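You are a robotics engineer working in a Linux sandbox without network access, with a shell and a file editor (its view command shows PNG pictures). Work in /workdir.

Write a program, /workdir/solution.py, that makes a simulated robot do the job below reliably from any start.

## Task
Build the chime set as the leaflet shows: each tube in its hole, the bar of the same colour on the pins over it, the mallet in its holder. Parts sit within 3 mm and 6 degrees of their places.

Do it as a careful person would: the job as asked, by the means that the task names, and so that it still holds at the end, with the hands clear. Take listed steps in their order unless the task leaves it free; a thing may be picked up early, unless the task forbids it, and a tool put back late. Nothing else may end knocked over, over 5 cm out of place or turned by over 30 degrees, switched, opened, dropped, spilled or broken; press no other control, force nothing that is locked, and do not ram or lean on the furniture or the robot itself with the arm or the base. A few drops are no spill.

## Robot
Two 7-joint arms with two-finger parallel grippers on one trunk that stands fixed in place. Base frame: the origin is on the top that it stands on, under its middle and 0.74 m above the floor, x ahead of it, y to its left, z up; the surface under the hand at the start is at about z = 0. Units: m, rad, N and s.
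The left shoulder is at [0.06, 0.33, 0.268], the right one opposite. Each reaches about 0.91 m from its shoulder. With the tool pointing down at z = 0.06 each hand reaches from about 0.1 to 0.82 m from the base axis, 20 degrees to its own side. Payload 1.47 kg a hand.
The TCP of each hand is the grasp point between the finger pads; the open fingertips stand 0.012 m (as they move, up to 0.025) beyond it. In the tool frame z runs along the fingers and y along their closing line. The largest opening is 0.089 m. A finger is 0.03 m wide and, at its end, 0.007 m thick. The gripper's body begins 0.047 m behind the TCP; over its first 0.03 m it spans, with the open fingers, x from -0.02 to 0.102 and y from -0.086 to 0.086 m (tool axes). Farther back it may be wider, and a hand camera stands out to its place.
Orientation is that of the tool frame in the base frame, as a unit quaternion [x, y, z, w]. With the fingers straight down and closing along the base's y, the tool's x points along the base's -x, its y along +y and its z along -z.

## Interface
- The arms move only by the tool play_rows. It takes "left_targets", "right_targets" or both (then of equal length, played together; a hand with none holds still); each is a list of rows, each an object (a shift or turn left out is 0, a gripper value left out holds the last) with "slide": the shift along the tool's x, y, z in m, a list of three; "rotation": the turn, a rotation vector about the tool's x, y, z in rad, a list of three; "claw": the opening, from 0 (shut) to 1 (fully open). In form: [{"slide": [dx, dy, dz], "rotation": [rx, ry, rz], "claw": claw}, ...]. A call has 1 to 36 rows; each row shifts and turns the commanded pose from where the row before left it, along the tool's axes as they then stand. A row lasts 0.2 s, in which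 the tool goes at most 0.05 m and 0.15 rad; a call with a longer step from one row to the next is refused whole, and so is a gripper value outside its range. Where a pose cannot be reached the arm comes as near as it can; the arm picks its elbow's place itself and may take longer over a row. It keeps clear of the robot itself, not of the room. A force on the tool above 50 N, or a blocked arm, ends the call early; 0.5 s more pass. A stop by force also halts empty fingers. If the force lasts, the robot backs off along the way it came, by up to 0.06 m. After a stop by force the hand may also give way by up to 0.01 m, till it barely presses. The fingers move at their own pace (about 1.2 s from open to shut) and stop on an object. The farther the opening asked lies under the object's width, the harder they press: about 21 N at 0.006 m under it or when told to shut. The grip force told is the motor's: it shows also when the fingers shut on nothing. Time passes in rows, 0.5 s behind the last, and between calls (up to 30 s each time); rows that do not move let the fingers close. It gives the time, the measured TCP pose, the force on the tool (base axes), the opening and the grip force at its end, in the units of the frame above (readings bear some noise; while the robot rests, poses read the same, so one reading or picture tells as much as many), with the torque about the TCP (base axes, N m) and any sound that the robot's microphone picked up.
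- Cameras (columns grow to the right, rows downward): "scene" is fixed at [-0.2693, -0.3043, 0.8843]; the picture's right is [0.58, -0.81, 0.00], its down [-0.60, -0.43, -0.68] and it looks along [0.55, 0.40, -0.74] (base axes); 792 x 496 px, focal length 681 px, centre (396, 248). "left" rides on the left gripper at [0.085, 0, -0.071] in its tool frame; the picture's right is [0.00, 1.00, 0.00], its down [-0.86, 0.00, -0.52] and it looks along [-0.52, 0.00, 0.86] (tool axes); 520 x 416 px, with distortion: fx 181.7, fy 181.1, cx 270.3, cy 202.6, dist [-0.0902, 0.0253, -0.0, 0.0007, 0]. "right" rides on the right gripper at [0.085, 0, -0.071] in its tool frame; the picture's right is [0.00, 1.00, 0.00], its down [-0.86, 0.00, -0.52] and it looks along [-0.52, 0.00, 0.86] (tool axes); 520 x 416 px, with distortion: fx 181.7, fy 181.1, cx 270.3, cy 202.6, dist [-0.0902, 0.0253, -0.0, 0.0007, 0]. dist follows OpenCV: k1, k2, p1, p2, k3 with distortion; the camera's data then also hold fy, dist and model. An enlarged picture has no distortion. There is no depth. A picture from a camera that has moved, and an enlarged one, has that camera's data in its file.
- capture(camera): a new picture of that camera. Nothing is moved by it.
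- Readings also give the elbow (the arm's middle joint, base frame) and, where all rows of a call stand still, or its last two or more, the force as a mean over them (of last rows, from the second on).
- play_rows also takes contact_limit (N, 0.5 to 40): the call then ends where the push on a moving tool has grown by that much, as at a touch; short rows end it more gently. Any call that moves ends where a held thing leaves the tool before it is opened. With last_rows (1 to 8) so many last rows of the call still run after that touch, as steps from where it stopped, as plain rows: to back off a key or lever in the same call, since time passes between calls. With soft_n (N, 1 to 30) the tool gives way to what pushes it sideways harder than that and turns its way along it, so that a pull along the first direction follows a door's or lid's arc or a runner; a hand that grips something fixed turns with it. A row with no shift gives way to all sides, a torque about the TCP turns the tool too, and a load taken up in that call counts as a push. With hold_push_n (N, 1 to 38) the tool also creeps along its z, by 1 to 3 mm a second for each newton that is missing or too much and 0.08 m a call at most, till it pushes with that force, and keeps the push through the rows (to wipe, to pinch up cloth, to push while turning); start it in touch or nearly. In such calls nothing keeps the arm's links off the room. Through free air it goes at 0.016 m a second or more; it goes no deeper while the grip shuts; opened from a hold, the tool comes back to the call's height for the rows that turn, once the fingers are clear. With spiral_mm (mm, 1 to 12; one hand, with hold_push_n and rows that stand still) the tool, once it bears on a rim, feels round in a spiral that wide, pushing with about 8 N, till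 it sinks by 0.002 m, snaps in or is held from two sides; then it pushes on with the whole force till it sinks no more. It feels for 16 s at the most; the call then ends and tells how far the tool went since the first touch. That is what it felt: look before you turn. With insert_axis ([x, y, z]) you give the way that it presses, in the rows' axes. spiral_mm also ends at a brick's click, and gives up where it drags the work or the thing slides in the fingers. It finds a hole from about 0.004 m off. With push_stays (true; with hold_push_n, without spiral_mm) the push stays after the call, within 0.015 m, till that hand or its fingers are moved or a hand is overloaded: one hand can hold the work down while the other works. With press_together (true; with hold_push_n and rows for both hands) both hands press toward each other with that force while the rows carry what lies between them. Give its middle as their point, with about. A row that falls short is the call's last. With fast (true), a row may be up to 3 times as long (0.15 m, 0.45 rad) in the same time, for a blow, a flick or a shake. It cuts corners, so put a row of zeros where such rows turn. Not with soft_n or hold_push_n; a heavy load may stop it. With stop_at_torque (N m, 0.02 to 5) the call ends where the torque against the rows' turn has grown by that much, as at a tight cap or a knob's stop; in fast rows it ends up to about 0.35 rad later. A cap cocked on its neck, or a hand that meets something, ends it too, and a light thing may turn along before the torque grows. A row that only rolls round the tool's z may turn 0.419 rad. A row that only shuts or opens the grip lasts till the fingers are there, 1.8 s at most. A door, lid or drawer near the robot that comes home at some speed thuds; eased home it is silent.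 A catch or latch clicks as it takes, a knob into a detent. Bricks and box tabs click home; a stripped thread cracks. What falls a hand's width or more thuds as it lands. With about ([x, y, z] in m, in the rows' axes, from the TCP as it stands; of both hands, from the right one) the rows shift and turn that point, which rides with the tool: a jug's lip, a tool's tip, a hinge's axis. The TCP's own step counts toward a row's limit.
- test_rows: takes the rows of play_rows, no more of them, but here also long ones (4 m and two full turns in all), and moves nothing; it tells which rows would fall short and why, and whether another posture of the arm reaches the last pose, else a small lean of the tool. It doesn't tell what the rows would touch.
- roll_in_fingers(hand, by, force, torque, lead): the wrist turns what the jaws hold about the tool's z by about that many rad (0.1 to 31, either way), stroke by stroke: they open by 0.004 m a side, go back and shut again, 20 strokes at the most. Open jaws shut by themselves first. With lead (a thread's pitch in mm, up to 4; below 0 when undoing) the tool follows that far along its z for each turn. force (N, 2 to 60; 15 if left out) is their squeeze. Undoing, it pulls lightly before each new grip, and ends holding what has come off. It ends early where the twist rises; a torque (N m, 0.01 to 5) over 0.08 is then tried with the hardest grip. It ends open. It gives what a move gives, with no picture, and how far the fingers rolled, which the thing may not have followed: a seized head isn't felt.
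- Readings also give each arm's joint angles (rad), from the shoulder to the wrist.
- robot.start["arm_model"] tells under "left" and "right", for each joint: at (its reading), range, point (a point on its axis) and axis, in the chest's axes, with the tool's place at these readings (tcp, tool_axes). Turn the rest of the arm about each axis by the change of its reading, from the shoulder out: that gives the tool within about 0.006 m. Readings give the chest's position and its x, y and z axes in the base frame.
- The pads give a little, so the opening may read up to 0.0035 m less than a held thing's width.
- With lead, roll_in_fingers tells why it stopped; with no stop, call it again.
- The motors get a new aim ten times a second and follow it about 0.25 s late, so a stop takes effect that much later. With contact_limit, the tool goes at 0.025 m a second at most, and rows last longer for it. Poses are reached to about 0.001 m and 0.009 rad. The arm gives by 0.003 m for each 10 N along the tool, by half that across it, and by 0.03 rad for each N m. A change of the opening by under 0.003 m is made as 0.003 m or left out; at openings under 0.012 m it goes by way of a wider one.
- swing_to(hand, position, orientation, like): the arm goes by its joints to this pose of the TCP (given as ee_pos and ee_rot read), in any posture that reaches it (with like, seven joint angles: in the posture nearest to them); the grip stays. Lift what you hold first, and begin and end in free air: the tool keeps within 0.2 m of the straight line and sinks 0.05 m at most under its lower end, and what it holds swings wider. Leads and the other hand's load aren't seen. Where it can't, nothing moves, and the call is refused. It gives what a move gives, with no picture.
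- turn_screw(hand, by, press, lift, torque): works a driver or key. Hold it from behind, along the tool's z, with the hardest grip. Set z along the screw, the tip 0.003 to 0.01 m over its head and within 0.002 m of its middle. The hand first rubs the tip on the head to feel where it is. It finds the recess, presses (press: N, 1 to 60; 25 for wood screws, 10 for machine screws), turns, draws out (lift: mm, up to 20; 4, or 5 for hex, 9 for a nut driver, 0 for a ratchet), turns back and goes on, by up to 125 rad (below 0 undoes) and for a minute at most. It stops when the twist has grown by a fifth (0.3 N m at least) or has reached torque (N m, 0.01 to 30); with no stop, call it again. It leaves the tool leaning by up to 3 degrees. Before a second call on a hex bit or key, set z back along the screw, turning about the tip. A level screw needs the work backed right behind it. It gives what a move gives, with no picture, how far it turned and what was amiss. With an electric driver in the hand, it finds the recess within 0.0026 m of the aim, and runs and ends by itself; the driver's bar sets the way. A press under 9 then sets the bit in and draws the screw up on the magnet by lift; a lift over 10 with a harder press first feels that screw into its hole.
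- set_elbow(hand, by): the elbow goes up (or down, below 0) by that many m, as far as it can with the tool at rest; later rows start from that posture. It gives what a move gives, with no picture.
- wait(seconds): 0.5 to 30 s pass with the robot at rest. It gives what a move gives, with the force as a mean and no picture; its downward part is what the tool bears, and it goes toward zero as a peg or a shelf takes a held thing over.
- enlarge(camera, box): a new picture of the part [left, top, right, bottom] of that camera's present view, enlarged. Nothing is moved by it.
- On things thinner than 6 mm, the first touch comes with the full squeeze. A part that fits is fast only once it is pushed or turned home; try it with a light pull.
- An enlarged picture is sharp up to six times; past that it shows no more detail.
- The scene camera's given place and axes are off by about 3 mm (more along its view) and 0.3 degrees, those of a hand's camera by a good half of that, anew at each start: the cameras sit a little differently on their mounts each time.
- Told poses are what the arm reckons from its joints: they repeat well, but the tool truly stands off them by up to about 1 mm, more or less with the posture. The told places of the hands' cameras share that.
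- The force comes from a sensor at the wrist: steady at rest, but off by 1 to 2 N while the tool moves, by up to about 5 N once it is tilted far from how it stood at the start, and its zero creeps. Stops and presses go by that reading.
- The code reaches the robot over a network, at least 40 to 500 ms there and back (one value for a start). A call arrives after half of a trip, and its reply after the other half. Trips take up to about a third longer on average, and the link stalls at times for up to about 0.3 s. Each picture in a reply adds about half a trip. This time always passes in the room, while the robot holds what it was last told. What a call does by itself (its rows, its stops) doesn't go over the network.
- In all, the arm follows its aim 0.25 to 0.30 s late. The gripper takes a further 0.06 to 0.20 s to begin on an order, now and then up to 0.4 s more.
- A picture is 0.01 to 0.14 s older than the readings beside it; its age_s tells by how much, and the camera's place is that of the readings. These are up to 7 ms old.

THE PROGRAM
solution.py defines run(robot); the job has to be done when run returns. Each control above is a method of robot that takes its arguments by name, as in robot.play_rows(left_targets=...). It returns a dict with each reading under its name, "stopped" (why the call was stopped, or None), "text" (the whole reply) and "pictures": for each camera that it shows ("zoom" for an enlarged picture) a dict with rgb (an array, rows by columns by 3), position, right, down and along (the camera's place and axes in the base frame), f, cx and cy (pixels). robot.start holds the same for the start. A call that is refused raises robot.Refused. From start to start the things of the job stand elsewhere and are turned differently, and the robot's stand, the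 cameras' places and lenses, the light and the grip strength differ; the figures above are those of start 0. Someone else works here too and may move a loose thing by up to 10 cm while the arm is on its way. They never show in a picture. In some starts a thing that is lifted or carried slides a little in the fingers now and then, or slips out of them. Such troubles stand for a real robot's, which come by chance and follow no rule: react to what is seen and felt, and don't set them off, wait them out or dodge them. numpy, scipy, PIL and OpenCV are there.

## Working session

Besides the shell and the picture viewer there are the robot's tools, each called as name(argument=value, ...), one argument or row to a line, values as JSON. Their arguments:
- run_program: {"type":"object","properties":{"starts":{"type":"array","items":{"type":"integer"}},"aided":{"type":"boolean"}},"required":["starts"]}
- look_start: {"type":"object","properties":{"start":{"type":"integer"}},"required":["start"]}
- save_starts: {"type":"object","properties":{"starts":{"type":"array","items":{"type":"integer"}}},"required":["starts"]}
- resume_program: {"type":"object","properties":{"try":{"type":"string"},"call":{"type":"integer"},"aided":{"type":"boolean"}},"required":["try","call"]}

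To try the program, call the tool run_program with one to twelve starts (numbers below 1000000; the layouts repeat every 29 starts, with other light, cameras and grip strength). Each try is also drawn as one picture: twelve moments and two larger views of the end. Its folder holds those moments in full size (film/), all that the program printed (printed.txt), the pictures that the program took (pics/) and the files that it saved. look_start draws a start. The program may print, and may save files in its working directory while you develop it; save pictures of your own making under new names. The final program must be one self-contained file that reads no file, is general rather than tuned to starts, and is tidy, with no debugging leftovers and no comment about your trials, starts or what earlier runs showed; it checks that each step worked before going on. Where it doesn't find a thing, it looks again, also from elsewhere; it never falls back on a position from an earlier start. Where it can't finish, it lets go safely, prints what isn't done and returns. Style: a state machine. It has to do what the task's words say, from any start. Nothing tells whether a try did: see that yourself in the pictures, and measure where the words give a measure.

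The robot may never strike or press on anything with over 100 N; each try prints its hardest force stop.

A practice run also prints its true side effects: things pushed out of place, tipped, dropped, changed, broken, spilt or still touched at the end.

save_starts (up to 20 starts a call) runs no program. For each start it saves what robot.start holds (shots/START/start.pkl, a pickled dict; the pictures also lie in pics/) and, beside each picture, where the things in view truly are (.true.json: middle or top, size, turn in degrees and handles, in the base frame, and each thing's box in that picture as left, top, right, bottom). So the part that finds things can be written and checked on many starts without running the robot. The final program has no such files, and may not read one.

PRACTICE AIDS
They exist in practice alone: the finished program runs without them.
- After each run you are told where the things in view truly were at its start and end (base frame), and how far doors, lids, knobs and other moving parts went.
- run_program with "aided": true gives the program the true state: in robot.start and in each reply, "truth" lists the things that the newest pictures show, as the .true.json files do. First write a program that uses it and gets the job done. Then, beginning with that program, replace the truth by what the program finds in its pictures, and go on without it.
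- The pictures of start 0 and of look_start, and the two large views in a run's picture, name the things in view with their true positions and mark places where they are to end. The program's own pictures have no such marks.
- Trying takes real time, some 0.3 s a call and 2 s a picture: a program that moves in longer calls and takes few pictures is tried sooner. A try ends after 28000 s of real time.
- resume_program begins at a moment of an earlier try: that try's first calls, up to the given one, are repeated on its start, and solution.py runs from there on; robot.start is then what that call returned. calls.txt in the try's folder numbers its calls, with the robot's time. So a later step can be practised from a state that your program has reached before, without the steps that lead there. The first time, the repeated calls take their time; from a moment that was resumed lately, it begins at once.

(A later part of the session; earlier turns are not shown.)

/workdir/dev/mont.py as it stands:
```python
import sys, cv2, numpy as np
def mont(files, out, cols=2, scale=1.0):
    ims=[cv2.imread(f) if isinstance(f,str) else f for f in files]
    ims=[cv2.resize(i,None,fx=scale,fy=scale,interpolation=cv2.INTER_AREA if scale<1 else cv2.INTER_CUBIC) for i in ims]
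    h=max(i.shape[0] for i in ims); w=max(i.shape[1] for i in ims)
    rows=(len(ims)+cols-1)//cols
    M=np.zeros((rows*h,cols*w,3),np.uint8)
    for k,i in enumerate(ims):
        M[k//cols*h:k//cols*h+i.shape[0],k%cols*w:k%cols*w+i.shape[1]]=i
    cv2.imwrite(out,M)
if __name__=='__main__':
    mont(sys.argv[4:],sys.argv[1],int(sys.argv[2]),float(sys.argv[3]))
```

View /workdir/runs/003_start7/pics/000_scene.png

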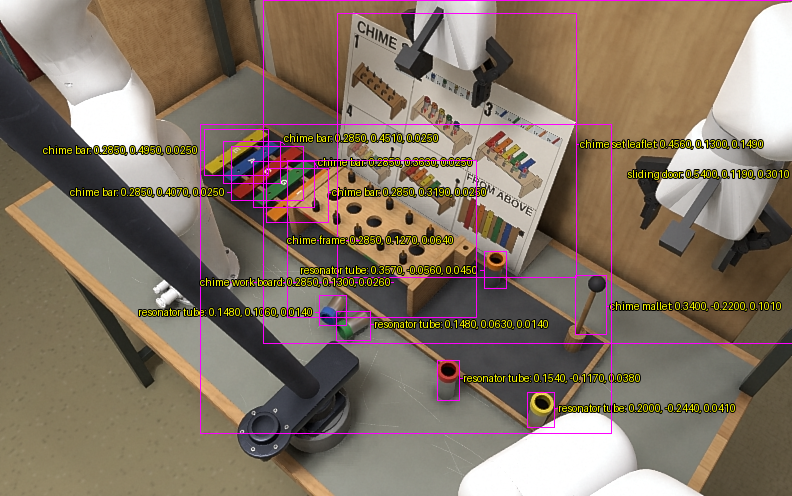

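```bash
cd /workdir; python3 - <<'E'
import json,glob,pickle
for s in range(29):
    T={}
    for c in ['scene','left','right']:
        try: d=json.load(open(f'shots/{s}/pics/000_{c}.true.json'))
        except: continue
        for t in d['things']:
            T[(t['name'],tuple(t.get('centre',[])))]=t
    st=pickle.load(open(f'shots/{s}/start.pkl','rb'))
    p=st['pictures']['scene']
    print(s,p['position'],p['f'],p['rgb'].shape, st['pictures']['left']['f'], st['left_ee_pos'],st['right_ee_pos'], st['arm_model']['left']['point'][0],st['arm_model']['right']['point'][0])
    print('    bars',[ (T[k]['centre'][:2],T[k]['size'][1],T[k]['yaw']) for k in sorted(T) if k[0]=='chime bar'])
    print('    other',[ (k) for k in sorted(T) if k[0] not in ('chime bar','resonator tube','chime frame','chime mallet','chime work board')])
E
```

```text
0 [-0.2693 -0.3043  0.8843] 681.4 (496, 792, 3) 181.7 [0.3841, 0.0765, 0.3855] [0.3787, -0.2657, 0.3429] [0.06, 0.33, 0.0] [0.06, -0.33, 0.0]
    bars [([0.285, 0.369], 0.149, -90.0), ([0.285, 0.413], 0.129, -90.0), ([0.285, 0.457], 0.158, -90.0), ([0.285, 0.501], 0.122, -90.0), ([0.285, 0.545], 0.141, -90.0)]
    other [('chime set leaflet', (0.456, 0.18, 0.149)), ('sliding door', (0.54, 0.169, 0.301))]
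1 [-0.3226 -0.6174  1.1646] 681.4 (496, 792, 3) 181.7 [0.3904, -0.0259, 0.3321] [0.327, -0.3303, 0.3569] [0.06, 0.33, 0.0] [0.06, -0.33, 0.0]
    bars [([0.235, 0.319], 0.149, -90.0), ([0.235, 0.363], 0.129, -90.0), ([0.235, 0.407], 0.158, -90.0), ([0.235, 0.451], 0.122, -90.0), ([0.235, 0.495], 0.141, -90.0)]
    other [('chime set leaflet', (0.406, 0.13, 0.149)), ('sliding door', (0.49, 0.119, 0.301))]
2 [-0.4467 -0.4858  1.2245] 681.4 (496, 792, 3) 181.7 [0.3192, 0.031, 0.4045] [0.3269, -0.3301, 0.3572] [0.06, 0.33, 0.0] [0.06, -0.33, 0.0]
    bars [([0.235, 0.319], 0.149, -90.0), ([0.235, 0.363], 0.129, -90.0), ([0.235, 0.407], 0.158, -90.0), ([0.235, 0.451], 0.122, -90.0), ([0.235, 0.495], 0.141, -90.0)]
    other [('chime set leaflet', (0.406, 0.13, 0.149)), ('sliding door', (0.49, 0.119, 0.301))]
3 [-0.1003  0.0079  0.7855] 371.8 (496, 792, 3) 181.7 [0.3916, -0.012, 0.3239] [0.3271, -0.3299, 0.3566] [0.06, 0.33, 0.0] [0.06, -0.33, 0.0]
    bars [([0.235, 0.319], 0.149, -90.0), ([0.235, 0.363], 0.129, -90.0), ([0.235, 0.407], 0.158, -90.0), ([0.235, 0.451], 0.122, -90.0), ([0.235, 0.495], 0.141, -90.0)]
    other [('chime set leaflet', (0.406, 0.13, 0.149)), ('sliding door', (0.49, 0.119, 0.301))]
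4 [-0.3191 -0.341   0.8094] 681.4 (496, 792, 3) 181.7 [0.3684, 0.1335, 0.3178] [0.4022, -0.2288, 0.3348] [0.06, 0.33, 0.0] [0.06, -0.33, 0.0]
    bars [([0.285, 0.369], 0.149, -90.0), ([0.285, 0.413], 0.129, -90.0), ([0.285, 0.457], 0.158, -90.0), ([0.285, 0.501], 0.122, -90.0), ([0.285, 0.545], 0.141, -90.0)]
    other [('chime set leaflet', (0.456, 0.18, 0.149)), ('sliding door', (0.54, 0.169, 0.301))]
5 [-0.1092 -0.0326  1.121 ] 559.4 (496, 792, 3) 181.7 [0.4623, 0.0218, 0.3756] [0.4057, -0.3582, 0.3274] [0.06, 0.33, 0.0] [0.06, -0.33, 0.0]
    bars [([0.285, 0.319], 0.149, -90.0), ([0.285, 0.363], 0.129, -90.0), ([0.285, 0.407], 0.158, -90.0), ([0.285, 0.451], 0.122, -90.0), ([0.285, 0.495], 0.141, -90.0)]
    other [('chime set leaflet', (0.456, 0.13, 0.149)), ('sliding door', (0.54, 0.119, 0.301))]
6 [-0.2151 -0.5612  1.1766] 681.4 (496, 792, 3) 181.7 [0.3897, 0.0401, 0.3085] [0.3595, -0.2915, 0.3622] [0.06, 0.33, 0.0] [0.06, -0.33, 0.0]
    bars [([0.285, 0.319], 0.149, -90.0), ([0.285, 0.363], 0.129, -90.0), ([0.285, 0.407], 0.158, -90.0), ([0.285, 0.451], 0.122, -90.0), ([0.285, 0.495], 0.141, -90.0)]
    other [('chime set leaflet', (0.458, 0.137, 0.149)), ('sliding door', (0.54, 0.119, 0.301))]
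7 [-0.2308 -0.3488  0.9092] 661.1 (496, 792, 3) 181.7 [0.3842, 0.0751, 0.3411] [0.3598, -0.2917, 0.3164] [0.06, 0.33, 0.0] [0.06, -0.33, 0.0]
    bars [([0.285, 0.319], 0.149, -90.0), ([0.285, 0.363], 0.129, -90.0), ([0.285, 0.407], 0.158, -90.0), ([0.285, 0.451], 0.122, -90.0), ([0.285, 0.495], 0.141, -90.0)]
    other [('chime set leaflet', (0.456, 0.13, 0.149)), ('sliding door', (0.54, 0.119, 0.301))]
8 [-0.3898 -0.4583  1.2027] 681.4 (496, 792, 3) 181.7 [0.3176, 0.042, 0.3779] [0.3781, -0.2671, 0.358] [0.06, 0.33, 0.0] [0.06, -0.33, 0.0]
    bars [([0.285, 0.369], 0.149, -90.0), ([0.285, 0.413], 0.129, -90.0), ([0.285, 0.457], 0.158, -90.0), ([0.285, 0.501], 0.122, -90.0), ([0.285, 0.545], 0.141, -90.0)]
    other [('chime set leaflet', (0.456, 0.18, 0.149)), ('sliding door', (0.54, 0.169, 0.301))]
9 [-0.389  -0.6229  1.1047] 681.4 (496, 792, 3) 181.7 [0.3824, 0.088, 0.3904] [0.3519, -0.3005, 0.3755] [0.06, 0.33, 0.0] [0.06, -0.33, 0.0]
    bars [([0.285, 0.319], 0.149, -90.0), ([0.285, 0.363], 0.129, -90.0), ([0.285, 0.407], 0.158, -90.0), ([0.285, 0.451], 0.122, -90.0), ([0.285, 0.495], 0.141, -90.0)]
    other [('chime set leaflet', (0.456, 0.13, 0.149)), ('sliding door', (0.54, 0.119, 0.301))]
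10 [-0.0827 -0.192   1.1709] 681.4 (496, 792, 3) 181.7 [0.4627, 0.0071, 0.3149] [0.4102, -0.4928, 0.3902] [0.06, 0.33, 0.0] [0.06, -0.33, 0.0]
    bars [([0.285, 0.319], 0.149, -90.0), ([0.285, 0.363], 0.129, -90.0), ([0.285, 0.407], 0.158, -90.0), ([0.285, 0.451], 0.122, -90.0), ([0.285, 0.495], 0.141, -90.0)]
    other [('chime set leaflet', (0.456, 0.13, 0.149)), ('sliding door', (0.54, 0.119, 0.301))]
11 [-1.0294  1.2246  1.5247] 681.4 (496, 792, 3) 181.7 [0.4613, -0.0316, 0.3364] [0.3885, -0.5207, 0.3021] [0.06, 0.33, 0.0] [0.06, -0.33, 0.0]
    bars [([0.285, 0.219], 0.149, -90.0), ([0.285, 0.263], 0.129, -90.0), ([0.285, 0.307], 0.158, -90.0), ([0.285, 0.351], 0.122, -90.0), ([0.285, 0.395], 0.141, -90.0)]
    other [('chime set leaflet', (0.456, 0.03, 0.149)), ('sliding door', (0.54, 0.019, 0.301))]
12 [-0.099   0.0088  0.7868] 407.0 (496, 792, 3) 181.7 [0.3914, -0.0047, 0.3794] [0.3021, -0.3504, 0.3092] [0.06, 0.33, 0.0] [0.06, -0.33, 0.0]
    bars [([0.285, 0.319], 0.149, -90.0), ([0.285, 0.363], 0.129, -90.0), ([0.285, 0.407], 0.158, -90.0), ([0.285, 0.451], 0.122, -90.0), ([0.285, 0.495], 0.141, -90.0)]
    other [('chime set leaflet', (0.456, 0.13, 0.149)), ('sliding door', (0.54, 0.119, 0.301))]
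13 [-0.1032  0.018   0.7851] 342.6 (496, 792, 3) 181.7 [0.3173, 0.043, 0.4056] [0.3922, -0.3984, 0.395] [0.06, 0.33, 0.0] [0.06, -0.33, 0.0]
    bars [([0.285, 0.319], 0.149, -90.0), ([0.285, 0.363], 0.129, -90.0), ([0.285, 0.407], 0.158, -90.0), ([0.285, 0.451], 0.122, -90.0), ([0.285, 0.495], 0.141, -90.0)]
    other [('chime set leaflet', (0.456, 0.13, 0.149)), ('sliding door', (0.54, 0.119, 0.301))]
14 [-0.0427 -0.1475  1.1002] 681.4 (496, 792, 3) 181.7 [0.4629, -0.0112, 0.3379] [0.3768, -0.3937, 0.3523] [0.06, 0.33, 0.0] [0.06, -0.33, 0.0]
    bars [([0.285, 0.319], 0.149, -90.0), ([0.285, 0.363], 0.129, -90.0), ([0.285, 0.407], 0.158, -90.0), ([0.285, 0.451], 0.122, -90.0), ([0.285, 0.495], 0.141, -90.0)]
    other [('chime set leaflet', (0.456, 0.13, 0.149)), ('sliding door', (0.54, 0.119, 0.301))]
15 [-0.1482 -0.5573  0.768 ] 656.3 (496, 792, 3) 181.7 [0.3907, 0.0257, 0.2961] [0.3538, -0.2974, 0.3332] [0.06, 0.33, 0.0] [0.06, -0.33, 0.0]
    bars [([0.285, 0.319], 0.149, -90.0), ([0.285, 0.363], 0.129, -90.0), ([0.285, 0.407], 0.158, -90.0), ([0.285, 0.451], 0.122, -90.0), ([0.285, 0.495], 0.141, -90.0)]
    other [('chime set leaflet', (0.456, 0.13, 0.149)), ('sliding door', (0.54, 0.119, 0.301))]
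16 [-0.1064  0.0171  1.1221] 681.4 (496, 792, 3) 181.7 [0.3894, -0.0401, 0.3272] [0.3711, -0.4228, 0.2981] [0.06, 0.33, 0.0] [0.06, -0.33, 0.0]
    bars [([0.285, 0.269], 0.149, -90.0), ([0.285, 0.313], 0.129, -90.0), ([0.285, 0.357], 0.158, -90.0), ([0.285, 0.401], 0.122, -90.0), ([0.285, 0.445], 0.141, -90.0)]
    other [('chime set leaflet', (0.457, 0.114, 0.149)), ('sliding door', (0.54, 0.069, 0.301))]
17 [-0.1424 -0.0793  1.0887] 614.6 (496, 792, 3) 181.7 [0.4623, 0.0209, 0.3478] [0.3913, -0.3755, 0.2959] [0.06, 0.33, 0.0] [0.06, -0.33, 0.0]
    bars [([0.285, 0.319], 0.149, -90.0), ([0.285, 0.363], 0.129, -90.0), ([0.285, 0.407], 0.158, -90.0), ([0.285, 0.451], 0.122, -90.0), ([0.285, 0.495], 0.141, -90.0)]
    other [('chime set leaflet', (0.456, 0.13, 0.149)), ('sliding door', (0.54, 0.119, 0.301))]
18 [-0.1536 -0.3991  0.7935] 623.2 (496, 792, 3) 181.7 [0.3846, 0.0765, 0.3073] [0.346, -0.184, 0.3918] [0.06, 0.33, 0.0] [0.06, -0.33, 0.0]
    bars [([0.285, 0.369], 0.149, -90.0), ([0.285, 0.413], 0.129, -90.0), ([0.285, 0.457], 0.158, -90.0), ([0.285, 0.501], 0.122, -90.0), ([0.285, 0.545], 0.141, -90.0)]
    other [('chime set leaflet', (0.46, 0.168, 0.149)), ('sliding door', (0.54, 0.169, 0.301))]
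19 [-0.3328 -0.4717  0.7354] 681.4 (496, 792, 3) 181.7 [0.4626, 0.0196, 0.3592] [0.3596, -0.2927, 0.3543] [0.06, 0.33, 0.0] [0.06, -0.33, 0.0]
    bars [([0.285, 0.319], 0.149, -90.0), ([0.285, 0.363], 0.129, -90.0), ([0.285, 0.407], 0.158, -90.0), ([0.285, 0.451], 0.122, -90.0), ([0.285, 0.495], 0.141, -90.0)]
    other [('chime set leaflet', (0.456, 0.13, 0.149)), ('sliding door', (0.54, 0.119, 0.301))]
20 [-0.317  -0.4352  0.7449] 681.4 (496, 792, 3) 181.7 [0.4561, 0.0794, 0.3662] [0.363, -0.2874, 0.3192] [0.06, 0.33, 0.0] [0.06, -0.33, 0.0]
    bars [([0.285, 0.319], 0.149, -90.0), ([0.285, 0.363], 0.129, -90.0), ([0.285, 0.407], 0.158, -90.0), ([0.285, 0.451], 0.122, -90.0), ([0.285, 0.495], 0.141, -90.0)]
    other [('chime set leaflet', (0.456, 0.13, 0.149)), ('sliding door', (0.54, 0.119, 0.301))]
21 [-0.073  -0.0644  1.1075] 549.5 (496, 792, 3) 181.7 [0.4622, 0.0201, 0.3887] [0.4081, -0.3436, 0.2994] [0.06, 0.33, 0.0] [0.06, -0.33, 0.0]
    bars [([0.285, 0.319], 0.149, -90.0), ([0.285, 0.363], 0.129, -90.0), ([0.285, 0.407], 0.158, -90.0), ([0.285, 0.451], 0.122, -90.0), ([0.285, 0.495], 0.141, -90.0)]
    other [('chime set leaflet', (0.456, 0.13, 0.149)), ('sliding door', (0.54, 0.119, 0.301))]
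22 [-0.0855 -0.4042  0.9169] 680.4 (496, 792, 3) 181.7 [0.3897, -0.0265, 0.3003] [0.3538, -0.2982, 0.3974] [0.06, 0.33, 0.0] [0.06, -0.33, 0.0]
    bars [([0.285, 0.319], 0.149, -90.0), ([0.285, 0.363], 0.129, -90.0), ([0.285, 0.407], 0.158, -90.0), ([0.285, 0.451], 0.122, -90.0), ([0.285, 0.495], 0.141, -90.0)]
    other [('chime set leaflet', (0.456, 0.13, 0.149)), ('sliding door', (0.54, 0.119, 0.301))]
23 [-0.2244 -0.4243  0.9071] 657.3 (496, 792, 3) 181.7 [0.3172, 0.0444, 0.3863] [0.345, -0.3085, 0.3992] [0.06, 0.33, 0.0] [0.06, -0.33, 0.0]
    bars [([0.285, 0.319], 0.149, -90.0), ([0.285, 0.363], 0.129, -90.0), ([0.285, 0.407], 0.158, -90.0), ([0.285, 0.451], 0.122, -90.0), ([0.285, 0.495], 0.141, -90.0)]
    other [('chime set leaflet', (0.456, 0.13, 0.149)), ('sliding door', (0.54, 0.119, 0.301))]
24 [-0.7072  0.9602  1.3471] 681.4 (496, 792, 3) 181.7 [0.3914, -0.015, 0.3938] [0.3272, -0.3303, 0.3568] [0.06, 0.33, 0.0] [0.06, -0.33, 0.0]
    bars [([0.235, 0.269], 0.149, -90.0), ([0.235, 0.313], 0.129, -90.0), ([0.235, 0.357], 0.158, -90.0), ([0.235, 0.401], 0.122, -90.0), ([0.235, 0.445], 0.141, -90.0)]
    other [('chime set leaflet', (0.406, 0.08, 0.149)), ('sliding door', (0.49, 0.069, 0.301))]
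25 [-0.3439 -0.4467  0.7703] 681.4 (496, 792, 3) 181.7 [0.388, 0.0546, 0.3267] [0.3575, -0.2934, 0.3988] [0.06, 0.33, 0.0] [0.06, -0.33, 0.0]
    bars [([0.285, 0.319], 0.149, -90.0), ([0.285, 0.363], 0.129, -90.0), ([0.285, 0.407], 0.158, -90.0), ([0.285, 0.451], 0.122, -90.0), ([0.285, 0.495], 0.141, -90.0)]
    other [('chime set leaflet', (0.456, 0.13, 0.149)), ('sliding door', (0.54, 0.119, 0.301))]
26 [-0.1537 -0.1283  1.1032] 595.8 (496, 792, 3) 181.7 [0.3173, -0.0443, 0.4016] [0.327, -0.3298, 0.3572] [0.06, 0.33, 0.0] [0.06, -0.33, 0.0]
    bars [([0.235, 0.319], 0.149, -90.0), ([0.235, 0.363], 0.129, -90.0), ([0.235, 0.407], 0.158, -90.0), ([0.235, 0.451], 0.122, -90.0), ([0.235, 0.495], 0.141, -90.0)]
    other [('chime set leaflet', (0.407, 0.13, 0.149)), ('sliding door', (0.49, 0.119, 0.301))]
27 [-0.0527 -0.0181  1.1429] 608.9 (496, 792, 3) 181.7 [0.3176, 0.0411, 0.4044] [0.3519, -0.4017, 0.3462] [0.06, 0.33, 0.0] [0.06, -0.33, 0.0]
    bars [([0.285, 0.319], 0.149, -90.0), ([0.285, 0.363], 0.129, -90.0), ([0.285, 0.407], 0.158, -90.0), ([0.285, 0.451], 0.122, -90.0), ([0.285, 0.495], 0.141, -90.0)]
    other [('chime set leaflet', (0.456, 0.13, 0.149)), ('sliding door', (0.54, 0.119, 0.301))]
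28 [-0.0823 -0.3283  0.97  ] 681.4 (496, 792, 3) 181.7 [0.3816, 0.0873, 0.3467] [0.3363, -0.2014, 0.3909] [0.06, 0.33, 0.0] [0.06, -0.33, 0.0]
    bars [([0.285, 0.369], 0.149, -90.0), ([0.285, 0.413], 0.129, -90.0), ([0.285, 0.457], 0.158, -90.0), ([0.285, 0.501], 0.122, -90.0), ([0.285, 0.545], 0.141, -90.0)]
    other [('chime set leaflet', (0.456, 0.18, 0.149)), ('sliding door', (0.54, 0.169, 0.301))]
```

```bash
cd /workdir; cat > solution.py <<'E'
import numpy as np, pickle
def run(robot):
    print([m for m in dir(robot) if not m.startswith('_')])
    print(robot.start.get('truth'))
    out=[]
    for box in ([300,30,552,290],[300,40,432,160],[370,70,502,190],[430,100,562,220],[300,130,432,230],[400,180,532,290],[250,180,460,340],[180,150,312,260],[440,260,600,400]):
        r=robot.enlarge(camera='scene',box=box)
        print(r['text'], {k:(v if k!='rgb' else v.shape) for k,v in r['pictures']['zoom'].items()})
    r=robot.enlarge(camera='left',box=[240,30,430,140])
    print(r['text'], {k:(v if k!='rgb' else v.shape) for k,v in r['pictures']['zoom'].items()})
    r=robot.capture(camera='left')
    print(r['text'])
    r=robot.play_rows(left_targets=[{'slide':[0.03,0,0]}]*3)
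    print(r['text'], list(r.keys()), list(r['pictures'].keys()))
    r=robot.test_rows(left_targets=[{'slide':[0.3,0,0.2]}])
    print(r['text'], list(r.keys()))
    r=robot.wait(seconds=0.5)
    print(r['text'], list(r.keys()))
E
```

```text
(no output)
```

run_program(
  starts=[0],
  aided=true,
)

```text
start 0: the program ran to its end; ended at 8 s after 14 calls; force stops 0; side effects: none; picture: runs/004_start0/film.png
truly, at the start (base frame, m): resonator tube middle [0.208, -0.071, 0.05], turned 141.0 degrees; chime bar middle [0.285, 0.457, 0.025], turned -90.0 degrees; resonator tube middle [0.352, -0.027, 0.045], turned -29.0 degrees; chime bar middle [0.285, 0.369, 0.025], turned -90.0 degrees; resonator tube middle [0.279, -0.126, 0.041], turned -46.0 degrees; chime bar middle [0.285, 0.545, 0.025], turned -90.0 degrees; resonator tube middle [0.168, -0.013, 0.024], turned -28.0 degrees; chime bar middle [0.285, 0.413, 0.025], turned -90.0 degrees; resonator tube middle [0.419, -0.12, 0.014], turned 78.0 degrees; chime bar middle [0.285, 0.501, 0.025], turned -90.0 degrees; chime mallet middle [0.34, -0.17, 0.101], turned -90.0 degrees; sliding door middle [0.54, 0.169, 0.301], slid to 0.97 (shut 0.0, open 0.97); chime set leaflet middle [0.456, 0.18, 0.149], turned -90.0 degrees; chime frame middle [0.285, 0.177, 0.064], turned -90.0 degrees; chime work board middle [0.285, 0.18, 0.026], turned -90.0 degrees
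truly, at the end (base frame, m): resonator tube middle [0.208, -0.071, 0.05], turned 141.0 degrees; chime bar middle [0.285, 0.457, 0.025], turned -90.0 degrees; resonator tube middle [0.352, -0.027, 0.045], turned -29.0 degrees; chime bar middle [0.285, 0.369, 0.025], turned -90.0 degrees; resonator tube middle [0.279, -0.126, 0.041], turned -46.0 degrees; chime bar middle [0.285, 0.545, 0.025], turned -90.0 degrees; resonator tube middle [0.168, -0.013, 0.024], turned -28.0 degrees; chime bar middle [0.285, 0.413, 0.025], turned -90.0 degrees; resonator tube middle [0.419, -0.12, 0.014], turned 78.0 degrees; chime bar middle [0.285, 0.501, 0.025], turned -90.0 degrees; chime mallet middle [0.34, -0.17, 0.101], turned -90.0 degrees; sliding door middle [0.54, 0.169, 0.301], slid to 0.97 (shut 0.0, open 0.97); chime set leaflet middle [0.456, 0.18, 0.149], turned -90.0 degrees; chime frame middle [0.285, 0.177, 0.064], turned -90.0 degrees; chime work board middle [0.285, 0.18, 0.026], turned -90.0 degrees
truly, parts that move: sliding door slides from 0 (shut) to 970 (open) mm: 970 at the start, 970 to 970 on the way, 970 at the end
[0.2939, 0.0769, 0.3859]
left_ee_rot: [0.001, 1.0, 0.0, 0.001]
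left_contact_force: [0.0, -0.1, 0.1]
left_wrist_torque: [0.01, -0.01, 0.0]
left_finger_gap: 0.0888
left_grip_force: 0.0
left_joint angles: [0.852, -0.429, -0.019, 2.004, -0.009, 1.566, -2.309]
left_elbow: [0.012, 0.387, 0.5561]
right_ee_pos: [0.3786, -0.2656, 0.3429]
right_ee_rot: [0.0, 1.0, 0.0, 0.0]
right_contact_force: [0.0, 0.1, -0.1]
right_wrist_torque: [-0.01, 0.0, 0.0]
right_finger_gap: 0.0888
right_grip_force: 0.0
right_joint angles: [1.283, -0.782, -0.705, 2.164, -0.475, 1.618, -2.428]
right_elbow: [0.0419, -0.51, 0.504]
left joints allow a turn about the tool's z of: [0.873, -6.283]
chest position: [-0.0, 0.0, 0.268]
chest axes: [[1.0, 0.0, 0.0], [0.0, 1.0, 0.0], [0.0, 0.0, 1.0]] ['stopped', 'text', 'time_s', 'left_ee_pos', 'left_ee_rot', 'left_contact_force', 'left_wrist_torque', 'left_finger_gap', 'left_grip_force', 'left_joint angles', 'left_elbow', 'right_ee_pos', 'right_ee_rot', 'right_contact_force', 'right_wrist_torque', 'right_finger_gap', 'right_grip_force', 'right_joint angles', 'right_elbow', "left joints allow a turn about the tool's z of", 'chest position', 'chest axes', 'truth', 'pictures'] []
every row is in reach ['stopped', 'text', 'every row is in reach', 'truth', 'pictures']
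time_s: 7.4
left_ee_pos: [0.2944, 0.077, 0.3859]
left_ee_rot: [0.001, 1.0, 0.0, 0.0]
left_contact_force: [0.1, -0.1, 0.0]
left_mean force: [0.01, -0.11, 0.01]
left_wrist_torque: [0.01, 0.02, 0.0]
left_finger_gap: 0.0888
left_grip_force: 0.0
left_joint angles: [0.85, -0.428, -0.021, 2.002, -0.009, 1.567, -2.311]
left_elbow: [0.0119, 0.386, 0.5559]
right_ee_pos: [0.3787, -0.2656, 0.3429]
right_ee_rot: [0.0, 1.0, 0.0, 0.0]
right_contact_force: [0.0, 0.0, -0.1]
right_mean force: [-0.02, 0.0, -0.12]
right_wrist_torque: [0.0, 0.0, 0.0]
right_finger_gap: 0.0888
right_grip_force: 0.1
right_joint angles: [1.283, -0.782, -0.705, 2.164, -0.475, 1.618, -2.428]
right_elbow: [0.0419, -0.51, 0.504]
chest position: [-0.0, 0.0, 0.268]
chest axes: [[1.0, 0.0, 0.0], [0.0, 1.0, 0.0], [0.0, 0.0, 1.0]] ['stopped', 'text', 'time_s', 'left_ee_pos', 'left_ee_rot', 'left_contact_force', 'left_mean force', 'left_wrist_torque', 'left_finger_gap', 'left_grip_force', 'left_joint angles', 'left_elbow', 'right_ee_pos', 'right_ee_rot', 'right_contact_force', 'right_mean force', 'right_wrist_torque', 'right_finger_gap', 'right_grip_force', 'right_joint angles', 'right_elbow', 'chest position', 'chest axes', 'truth', 'pictures']
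```

```bash
cd /workdir; ls runs/004_start0 runs/004_start0/*/; head -c 3500 runs/004_start0/printed.txt | cut -c1-900; cat runs/004_start0/calls.txt; cat runs/004_start0/pics/*zoom.json | head -c 1500
```

```text
runs/004_start0:
calls.txt
film
film.png
pics
printed.txt
solution.py

runs/004_start0/film/:
00_0s.png
01_0s.png
02_0s.png
03_6s.png
04_6s.png
05_6s.png
06_6s.png
07_6s.png
08_6s.png
09_8s.png
10_8s.png
11_8s.png

runs/004_start0/pics/:
000_left.json
000_left.png
000_right.json
000_right.png
000_scene.json
000_scene.png
001_zoom.json
001_zoom.png
002_zoom.json
002_zoom.png
003_zoom.json
003_zoom.png
004_zoom.json
004_zoom.png
005_zoom.json
005_zoom.png
006_zoom.json
006_zoom.png
007_zoom.json
007_zoom.png
008_zoom.json
008_zoom.png
009_zoom.json
009_zoom.png
010_zoom.json
010_zoom.png
011_left.json
011_left.png
['Refused', 'start']
[{'name': 'resonator tube', 'centre': [0.208, -0.071, 0.05], 'size': [0.03, 0.029, 0.075], 'yaw': 141.0, 'tilt': 0, 'foot_top_z': [0.012, 0.087]}, {'name': 'chime bar', 'centre': [0.285, 0.457, 0.025], 'size': [0.026, 0.158, 0.005], 'yaw': -90.0, 'tilt': 0, 'foot_top_z': [0.022, 0.027]}, {'name': 'resonator tube', 'centre': [0.352, -0.027, 0.045], 'size': [0.03, 0.029, 0.066], 'yaw': -29.0, 'tilt': 0, 'foot_top_z': [0.012, 0.078]}, {'name': 'chime bar', 'centre': [0.285, 0.369, 0.025], 'size': [0.026, 0.149, 0.005], 'yaw': -90.0, 'tilt': 0, 'foot_top_z': [0.022, 0.027]}, {'name': 'resonator tube', 'centre': [0.279, -0.126, 0.041], 'size': [0.03, 0.029, 0.058], 'yaw': -46.0, 'tilt': 0, 'foot_top_z': [0.012, 0.07]}, {'name': 'chime bar', 'centre': [0.285, 0.545, 0.025], 'size': [0.026, 0.141, 0.005], 'yaw': -90.0, 'tilt': 0, 'foot_top_z': [0.022, 0.027]}, {'name': 'resonator tube', 'centre
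1.91 times; it has an f, cx and cy of its own {'position': array([-0.2693, -0.3043,  0.8843]), 'right': array([ 0.5844, -0.8115,  0.    ]), 'down': array([-0.5972, -0.43  , -0.6771]), 'along': array([ 0.5495,  0.3957, -0.7359]), 'f': 1299.9, 'cx': 338.8, 'cy': 415.9, 'age_s': 0.123, 'rgb': (496, 792, 3)}
4.13 times; it has an f, cx and cy of its own {'position': array([-0.2693, -0.3043,  0.8843]), 'right': array([ 0.5844, -0.8115,  0.    ]), 'down': array([-0.5972, -0.43  , -0.6771]), 'along': array([ 0.5495,  0.3957, -0.7359]), 'f': 2816.3, 'cx': 520.0, 'cy': 859.7, 'age_s': 0.065, 'rgb': (496, 792, 3)}
4.13 times; it has an f, cx and cy of its own {'position': array([-0.2693, -0.3043,  0.8843]), 'right': array([ 0.5844, -0.8115,  0.    ]), 'down': array([-0.5972, -0.43  , -0.6771]), 'along': array([ 0.5495,  0.3957, -0.7359]), 'f': 2816.3, 'cx': 230.7, 'cy': 735.7, 'age_s': 0.084, 'rgb': (496, 792, 3)}
4.13 times; it has an f, cx and cy of its own {'position': array([-0.2693, -0.3043,  0.8843]), 'right': array([ 0.5844, -0.8115,  0.    ]), 'down': array([-0.5972, -0.43  , -0.6771]), 'along': array([ 0.5495,  0.3957, -0.7359]), 'f': 2816.3, 'cx': -17.3, 'cy': 611.7, 'age_s': 0.073, 'rgb': (496, 792, 3)}
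4.96 times; it has an f, cx and cy of its own {'position': ar
1 0.2 s enlarge
2 0.6 s enlarge
3 1.0 s enlarge
4 1.4 s enlarge
5 1.8 s enlarge
6 2.2 s enlarge
7 2.6 s enlarge
8 3.0 s enlarge
9 3.4 s enlarge
10 3.8 s enlarge
11 4.2 s capture
12 5.9 s play_rows
13 6.1 s test_rows
14 7.4 s wait
{"position": [-0.2693, -0.3043, 0.8843], "right": [0.5844, -0.8115, 0.0], "down": [-0.5972, -0.43, -0.6771], "along": [0.5495, 0.3957, -0.7359], "f": 1299.9, "cx": 338.8, "cy": 415.9, "age_s": 0.123}{"position": [-0.2693, -0.3043, 0.8843], "right": [0.5844, -0.8115, 0.0], "down": [-0.5972, -0.43, -0.6771], "along": [0.5495, 0.3957, -0.7359], "f": 2816.3, "cx": 520.0, "cy": 859.7, "age_s": 0.065}{"position": [-0.2693, -0.3043, 0.8843], "right": [0.5844, -0.8115, 0.0], "down": [-0.5972, -0.43, -0.6771], "along": [0.5495, 0.3957, -0.7359], "f": 2816.3, "cx": 230.7, "cy": 735.7, "age_s": 0.084}{"position": [-0.2693, -0.3043, 0.8843], "right": [0.5844, -0.8115, 0.0], "down": [-0.5972, -0.43, -0.6771], "along": [0.5495, 0.3957, -0.7359], "f": 2816.3, "cx": -17.3, "cy": 611.7, "age_s": 0.073}{"position": [-0.2693, -0.3043, 0.8843], "right": [0.5844, -0.8115, 0.0], "down": [-0.5972, -0.43, -0.6771], "along": [0.5495, 0.3957, -0.7359], "f": 3379.6, "cx": 544.8, "cy": 585.3, "age_s": 0.072}{"position": [-0.2693, -0.3043, 0.8843], "right": [0.5844, -0.8115, 0.0], "down": [-0.5972, -0.43, -0.6771], "along": [0.5495, 0.3957, -0.7359], "f": 3072.4, "cx": 80.4, "cy": 306.6, "age_s": 0.128}{"position": [-0.2693, -0.3043, 0.8843], "right": [0.5844, -0.8115, 0.0], "down": [-0.5972, -0.43, -0.6771], "along": [0.5495, 0.3957, -0.7359], "f": 2112.3, "cx": 523.1, "cy": 210.8, "age_s": 0.107}{"position": [-0.2693, -0.3043, 0.8843], "right": [0.5844, -0.8115, 0.0], "down": [-0.5972, -0.43, -0.6771],
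```

```bash
cd /workdir; python3 dev/mont.py view/m1.png 2 1.0 runs/004_start0/pics/00{2,3,4,5,6,7,8,9}_zoom.png
```

```text
(no output)
```

View /workdir/view/m1.png

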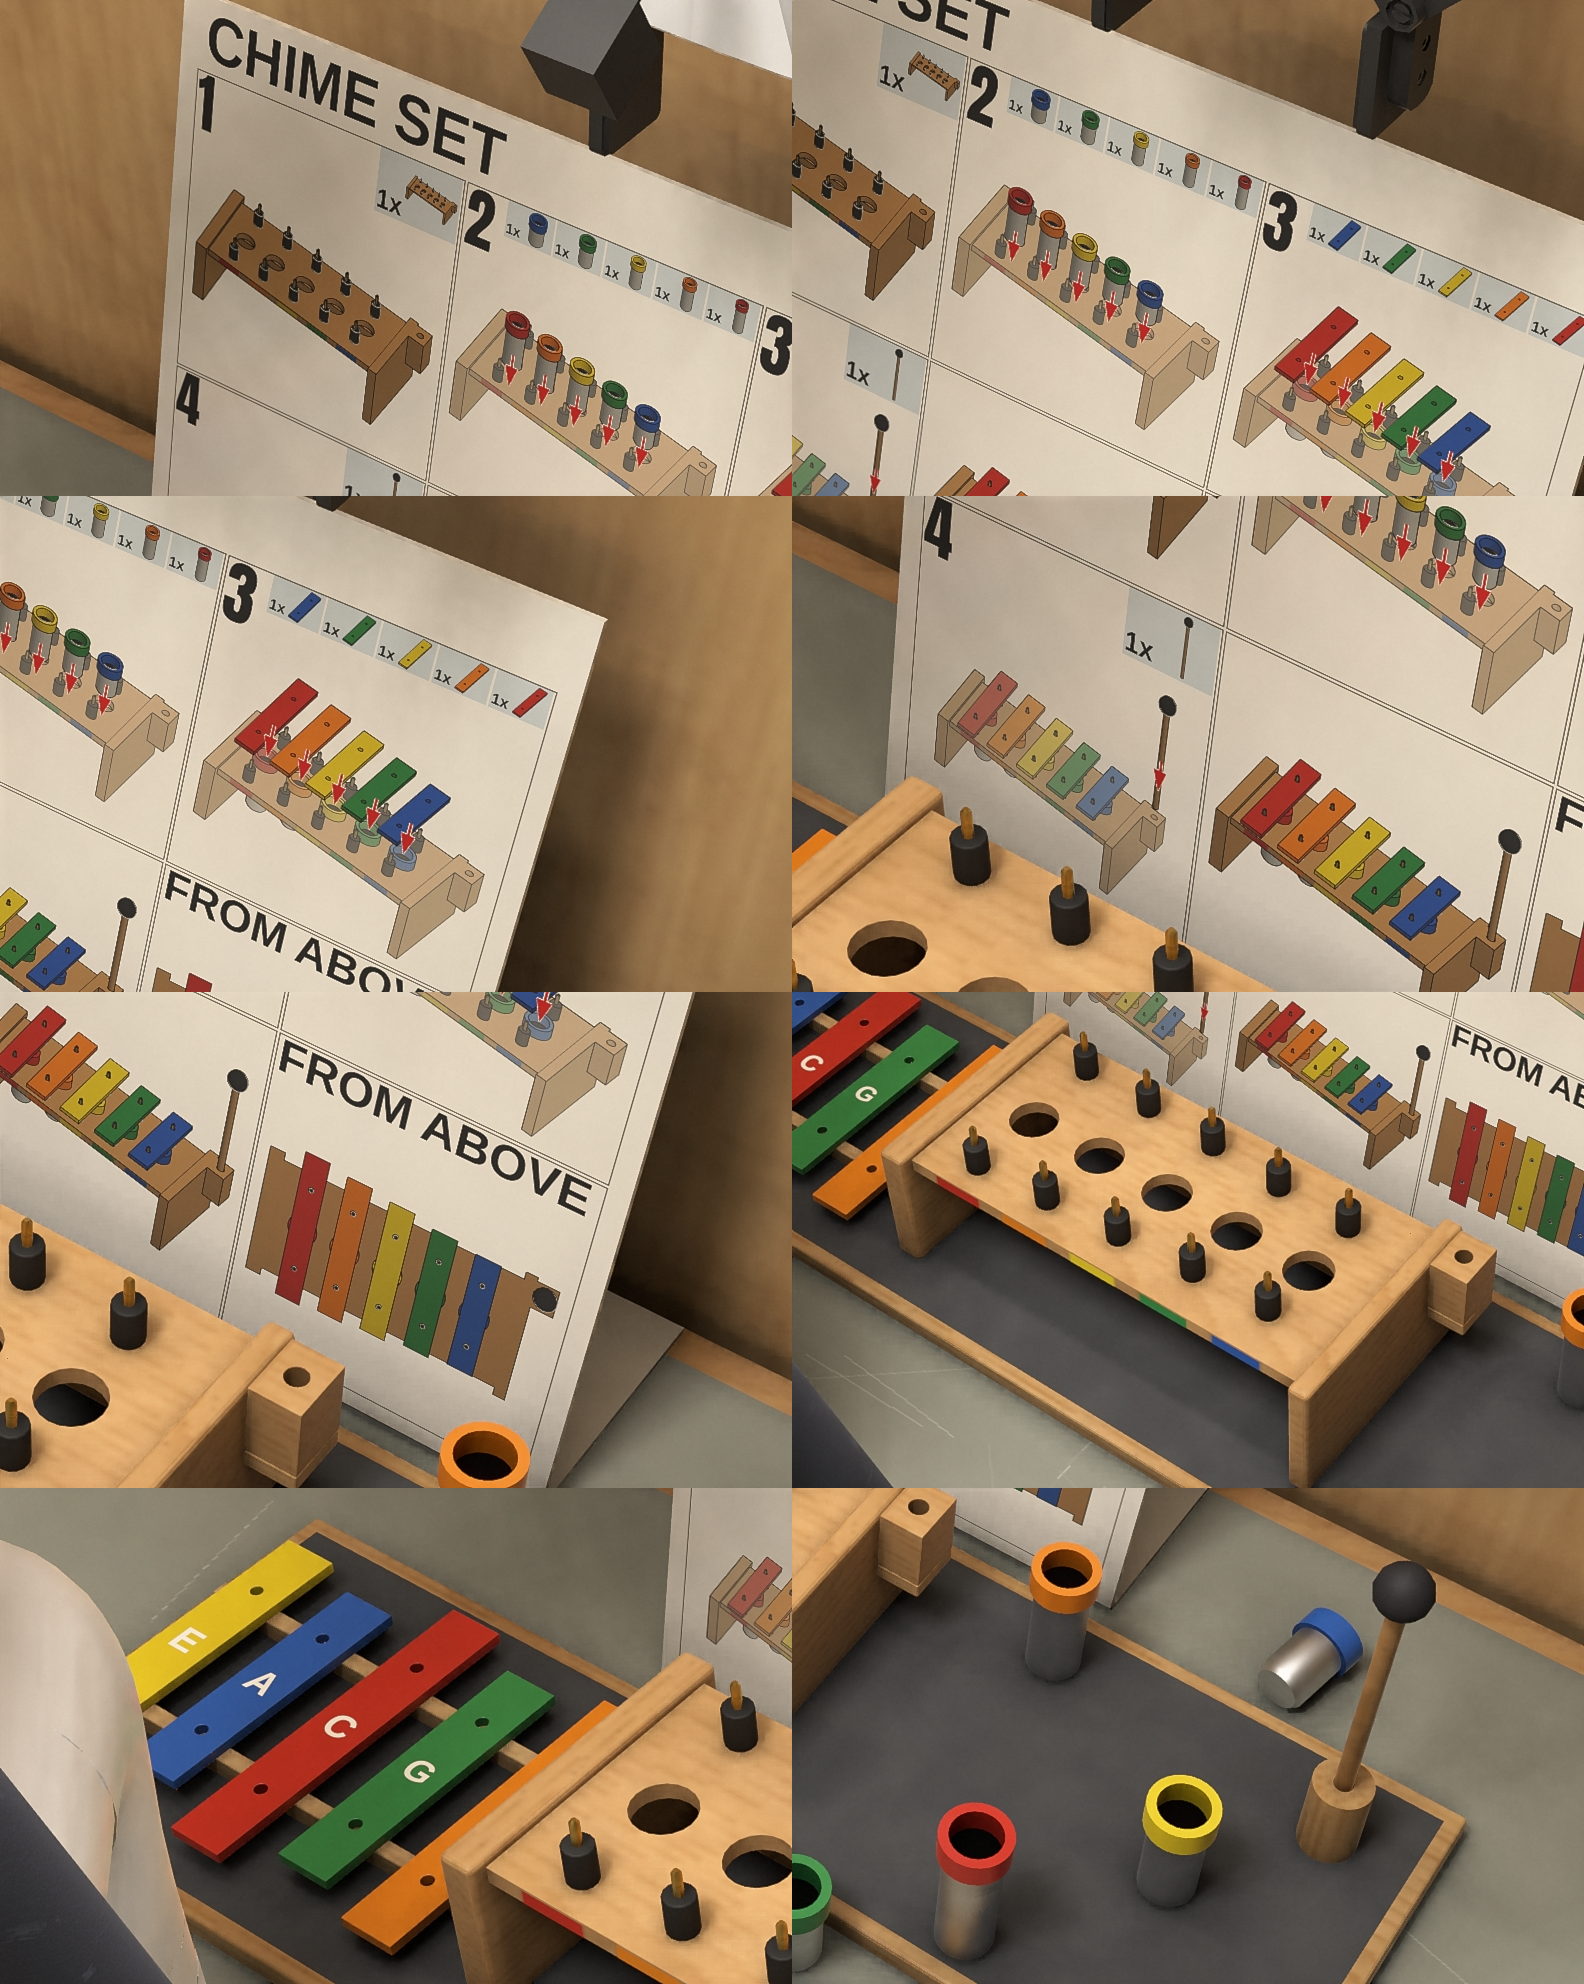

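View /workdir/runs/004_start0/pics/010_zoom.png

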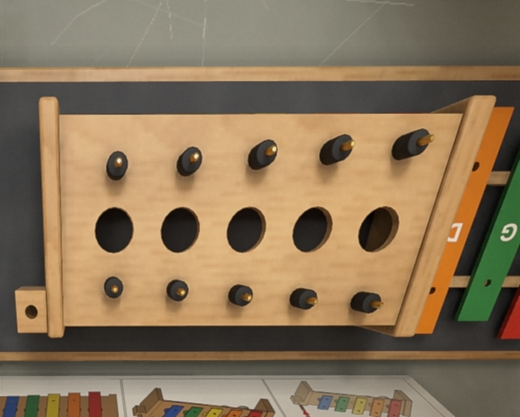

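```bash
cd /workdir; cat > dev/base.py <<'E'
import numpy as np, pickle, time
from scipy.spatial.transform import Rotation as Rot
DOWN=np.diag([-1.,1,-1])
def rz(a): return Rot.from_rotvec([0,0,a]).as_matrix()
def rv(v): return Rot.from_rotvec(v).as_matrix()
class B:
    def __init__(s,robot):
        s.robot=robot; s.r=robot.start
    def pose(s,h):
        return np.array(s.r[h+'_ee_pos']),Rot.from_quat(s.r[h+'_ee_rot']).as_matrix()
    def rows(s,h,p,R,claw=None,step=0.04,astep=0.12):
        p0,R0=s.pose(h); p=np.array(p,float)
        w=Rot.from_matrix(R0.T@R).as_rotvec()
        n=int(max(1,np.ceil(np.linalg.norm(p-p0)/step),np.ceil(np.linalg.norm(w)/astep)))
        out=[]
        for i in range(n):
            Ri=R0@rv(w*i/n)
            row={'slide':(Ri.T@(p-p0)/n).tolist(),'rotation':(w/n).tolist()}
            if claw is not None: row['claw']=claw
            out.append(row)
        return out
    def go(s,h,p,R,claw=None,**k):
        s.r=s.robot.play_rows(**{h+'_targets':s.rows(h,p,R,claw)},**k)
        p1,R1=s.pose(h)
        print('go',h,np.round(p,4),'err mm',np.round((p1-p)*1000,1),'rot mrad',np.round(Rot.from_matrix(R1@R.T).as_rotvec()*1000,1),s.r['stopped'],s.r[h+'_joint angles'],s.r[h+'_contact_force'],s.r[h+'_finger_gap'],s.r['time_s'])
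        return s.r
    def look(s,h,P,half):
        p,R=s.pose(h)
        c=R.T@(np.array(P)-p)-np.array([0.085,0,-0.071])
        x=c[1]; y=c@[-0.855,0,-0.518]; z=c@[-0.518,0,0.855]
        x/=z;y/=z;r2=x*x+y*y;k=1-0.0902*r2+0.0253*r2*r2
        u=270.3+181.7*x*k; v=202.6+181.1*y*k
        w=half/z*181.7
        box=[max(0,u-w),max(0,v-0.8*w),min(520,u+w),min(416,v+0.8*w)]
        r=s.robot.enlarge(camera=h,box=[int(b) for b in box])
        print('look',h,P,box,r['text'],{k:(v if k!='rgb' else v.shape) for k,v in r['pictures']['zoom'].items()})
        return r
E
cat dev/base.py > solution.py; cat >> solution.py <<'E'
def run(robot):
    b=B(robot)
    b.go('left',[0.30,0.177,0.30],DOWN)
    b.go('left',[0.30,0.177,0.20],DOWN)
    r=robot.wait(seconds=1); b.r=r; print(r['left_ee_pos'],r['left_ee_rot'])
    robot.capture(camera='left')
    b.look('left',[0.285,0.177,0.1],0.17)
    for y in (0.273,0.177,0.081):
        b.go('left',[0.30,y,0.18],DOWN)
        b.look('left',[0.285,y,0.11],0.075)
    b.look('left',[0.33,0.04,0.11],0.05)
    b.go('left',[0.33,0.04,0.18],DOWN)
    b.look('left',[0.33,0.04,0.11],0.04)
    b.go('left',[0.22,0.177,0.2],DOWN)
    b.go('left',[0.18,0.177,0.10],DOWN@rv([0,-0.3,0]))
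    robot.capture(camera='left')
    b.look('left',[0.25,0.12,0.1],0.09)
    b.look('left',[0.25,0.24,0.1],0.09)
    b.go('left',[0.22,0.177,0.25],DOWN)
    b.go('left',[0.30,0.45,0.25],DOWN)
    b.go('left',[0.30,0.45,0.12],DOWN)
    robot.capture(camera='left')
    b.look('left',[0.285,0.457,0.027],0.13)
    b.go('left',[0.30,0.457,0.07],DOWN)
    b.look('left',[0.285,0.457,0.027],0.09)
    b.go('left',[0.30,0.45,0.25],DOWN)
    b.go('right',[0.30,-0.08,0.34],DOWN)
    robot.capture(camera='right')
    b.go('right',[0.30,-0.08,0.24],DOWN)
    robot.capture(camera='right')
    b.look('right',[0.34,-0.17,0.11],0.1)
    b.look('right',[0.419,-0.12,0.014],0.05)
    b.look('right',[0.208,-0.071,0.06],0.05)
    b.go('right',[0.208,-0.071,0.24],DOWN)
    b.go('right',[0.208,-0.071,0.13],DOWN)
    robot.capture(camera='right')
    b.look('right',[0.208,-0.071,0.06],0.05)
    b.look('right',[0.34,-0.17,0.11],0.12)
    robot.capture(camera='scene')
E
```

```text
(no output)
```

run_program(
  starts=[0],
)

```text
start 0: the program ran to its end; ended at 39 s after 40 calls; force stops 0; side effects: none; picture: runs/005_start0/film.png
truly, at the start (base frame, m): resonator tube middle [0.208, -0.071, 0.05], turned 141.0 degrees; chime bar middle [0.285, 0.457, 0.025], turned -90.0 degrees; resonator tube middle [0.352, -0.027, 0.045], turned -29.0 degrees; chime bar middle [0.285, 0.369, 0.025], turned -90.0 degrees; resonator tube middle [0.279, -0.126, 0.041], turned -46.0 degrees; chime bar middle [0.285, 0.545, 0.025], turned -90.0 degrees; resonator tube middle [0.168, -0.013, 0.024], turned -28.0 degrees; chime bar middle [0.285, 0.413, 0.025], turned -90.0 degrees; resonator tube middle [0.419, -0.12, 0.014], turned 78.0 degrees; chime bar middle [0.285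, 0.501, 0.025], turned -90.0 degrees; chime mallet middle [0.34, -0.17, 0.101], turned -90.0 degrees; sliding door middle [0.54, 0.169, 0.301], slid to 0.97 (shut 0.0, open 0.97); chime set leaflet middle [0.456, 0.18, 0.149], turned -90.0 degrees; chime frame middle [0.285, 0.177, 0.064], turned -90.0 degrees; chime work board middle [0.285, 0.18, 0.026], turned -90.0 degrees
truly, at the end (base frame, m): resonator tube middle [0.208, -0.071, 0.05], turned 141.0 degrees; chime bar middle [0.285, 0.457, 0.025], turned -90.0 degrees; resonator tube middle [0.352, -0.027, 0.045], turned -29.0 degrees; chime bar middle [0.285, 0.369, 0.025], turned -90.0 degrees; resonator tube middle [0.279, -0.126, 0.041], turned -46.0 degrees; chime bar middle [0.285, 0.545, 0.025], turned -90.0 degrees; resonator tube middle [0.168, -0.013, 0.024], turned -28.0 degrees; chime bar middle [0.285, 0.413, 0.025], turned -90.0 degrees; resonator tube middle [0.419, -0.12, 0.014], turned 78.0 degrees; chime bar middle [0.285, 0.501, 0.025], turned -90.0 degrees; chime mallet middle [0.34, -0.17, 0.101], turned -90.0 degrees; chime frame middle [0.285, 0.177, 0.064], turned -90.0 degrees; chime work board middle [0.285, 0.18, 0.026], turned -90.0 degrees; chime set leaflet middle [0.456, 0.18, 0.149], turned -90.0 degrees; sliding door middle [0.54, 0.169, 0.301], slid to 0.97 (shut 0.0, open 0.97)
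truly, parts that move: sliding door slides from 0 (shut) to 970 (open) mm: 970 at the start, 970 to 970 on the way, 970 at the end
 it has an f, cx and cy of its own {'position': array([ 0.2147, -0.0786,  0.3104]), 'right': array([-6.e-04,  1.e+00, -3.e-04]), 'down': array([8.551e-01, 7.000e-04, 5.185e-01]), 'along': array([ 0.5185,  0.    , -0.8551]), 'f': 577.8, 'cx': 492.0, 'cy': 203.8, 'age_s': 0.025, 'rgb': (417, 520, 3)}
look right [0.419, -0.12, 0.014] [np.float64(225.09893813094683), np.float64(192.63128166769582), np.float64(275.6626747029094), np.float64(233.08227092526585)] 10.06 times; it has an f, cx and cy of its own {'position': array([ 0.2147, -0.0786,  0.3105]), 'right': array([-6.e-04,  1.e+00, -1.e-04]), 'down': array([8.550e-01, 6.000e-04, 5.185e-01]), 'along': array([ 5.185e-01,  1.000e-04, -8.550e-01]), 'f': 1827.3, 'cx': 466.3, 'cy': 107.4, 'age_s': 0.038, 'rgb': (417, 520, 3)}
look right [0.208, -0.071, 0.06] [np.float64(235.05631867780457), np.float64(54.950483766516115), np.float64(321.318576288881), np.float64(123.96028985537727)] 5.42 times; it has an f, cx and cy of its own {'position': array([ 0.2147, -0.0786,  0.3105]), 'right': array([-5.e-04,  1.e+00, -2.e-04]), 'down': array([8.551e-01, 6.000e-04, 5.185e-01]), 'along': array([ 5.185e-01,  1.000e-04, -8.551e-01]), 'f': 984.5, 'cx': 215.9, 'cy': 857.6, 'age_s': 0.017, 'rgb': (417, 520, 3)}
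go right [ 0.208 -0.071  0.24 ] err mm [-0.9 -0.2 -0.2] rot mrad [ 0. -4.  0.] None [1.473, -0.658, -0.347, 2.548, -0.227, 1.229, -1.869] [0.0, -0.3, -0.3] 0.0888 36.3
go right [ 0.208 -0.071  0.13 ] err mm [0.5 0.7 1. ] rot mrad [ 6.  6. -2.] None [1.457, -0.49, -0.428, 2.766, -0.255, 0.841, -1.895] [-0.7, -0.5, 0.3] 0.0888 37.6
look right [0.208, -0.071, 0.06] [np.float64(214.1347710116393), np.float64(157.62781507564813), np.float64(323.99007282493966), np.float64(245.51205652628846)] 4.66 times; it has an f, cx and cy of its own {'position': array([ 0.1227, -0.0696,  0.2018]), 'right': array([-5.0e-04,  1.0e+00,  6.9e-03]), 'down': array([ 0.8577, -0.0031,  0.5141]), 'along': array([ 0.5141,  0.0061, -0.8577]), 'f': 846.2, 'cx': 268.7, 'cy': 216.3, 'age_s': 0.037, 'rgb': (417, 520, 3)}
look right [0.34, -0.17, 0.11] [np.float64(65.46609181477032), np.float64(235.35689869651668), np.float64(295.2396985670343), 416] 2.08 times; it has an f, cx and cy of its own {'position': array([ 0.1227, -0.0696,  0.2018]), 'right': array([-5.e-04,  1.e+00,  7.e-03]), 'down': array([ 0.8577, -0.0032,  0.5141]), 'along': array([ 0.5141,  0.0063, -0.8577]), 'f': 377.6, 'cx': 464.5, 'cy': -67.3, 'age_s': 0.016, 'rgb': (417, 520, 3)}
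```

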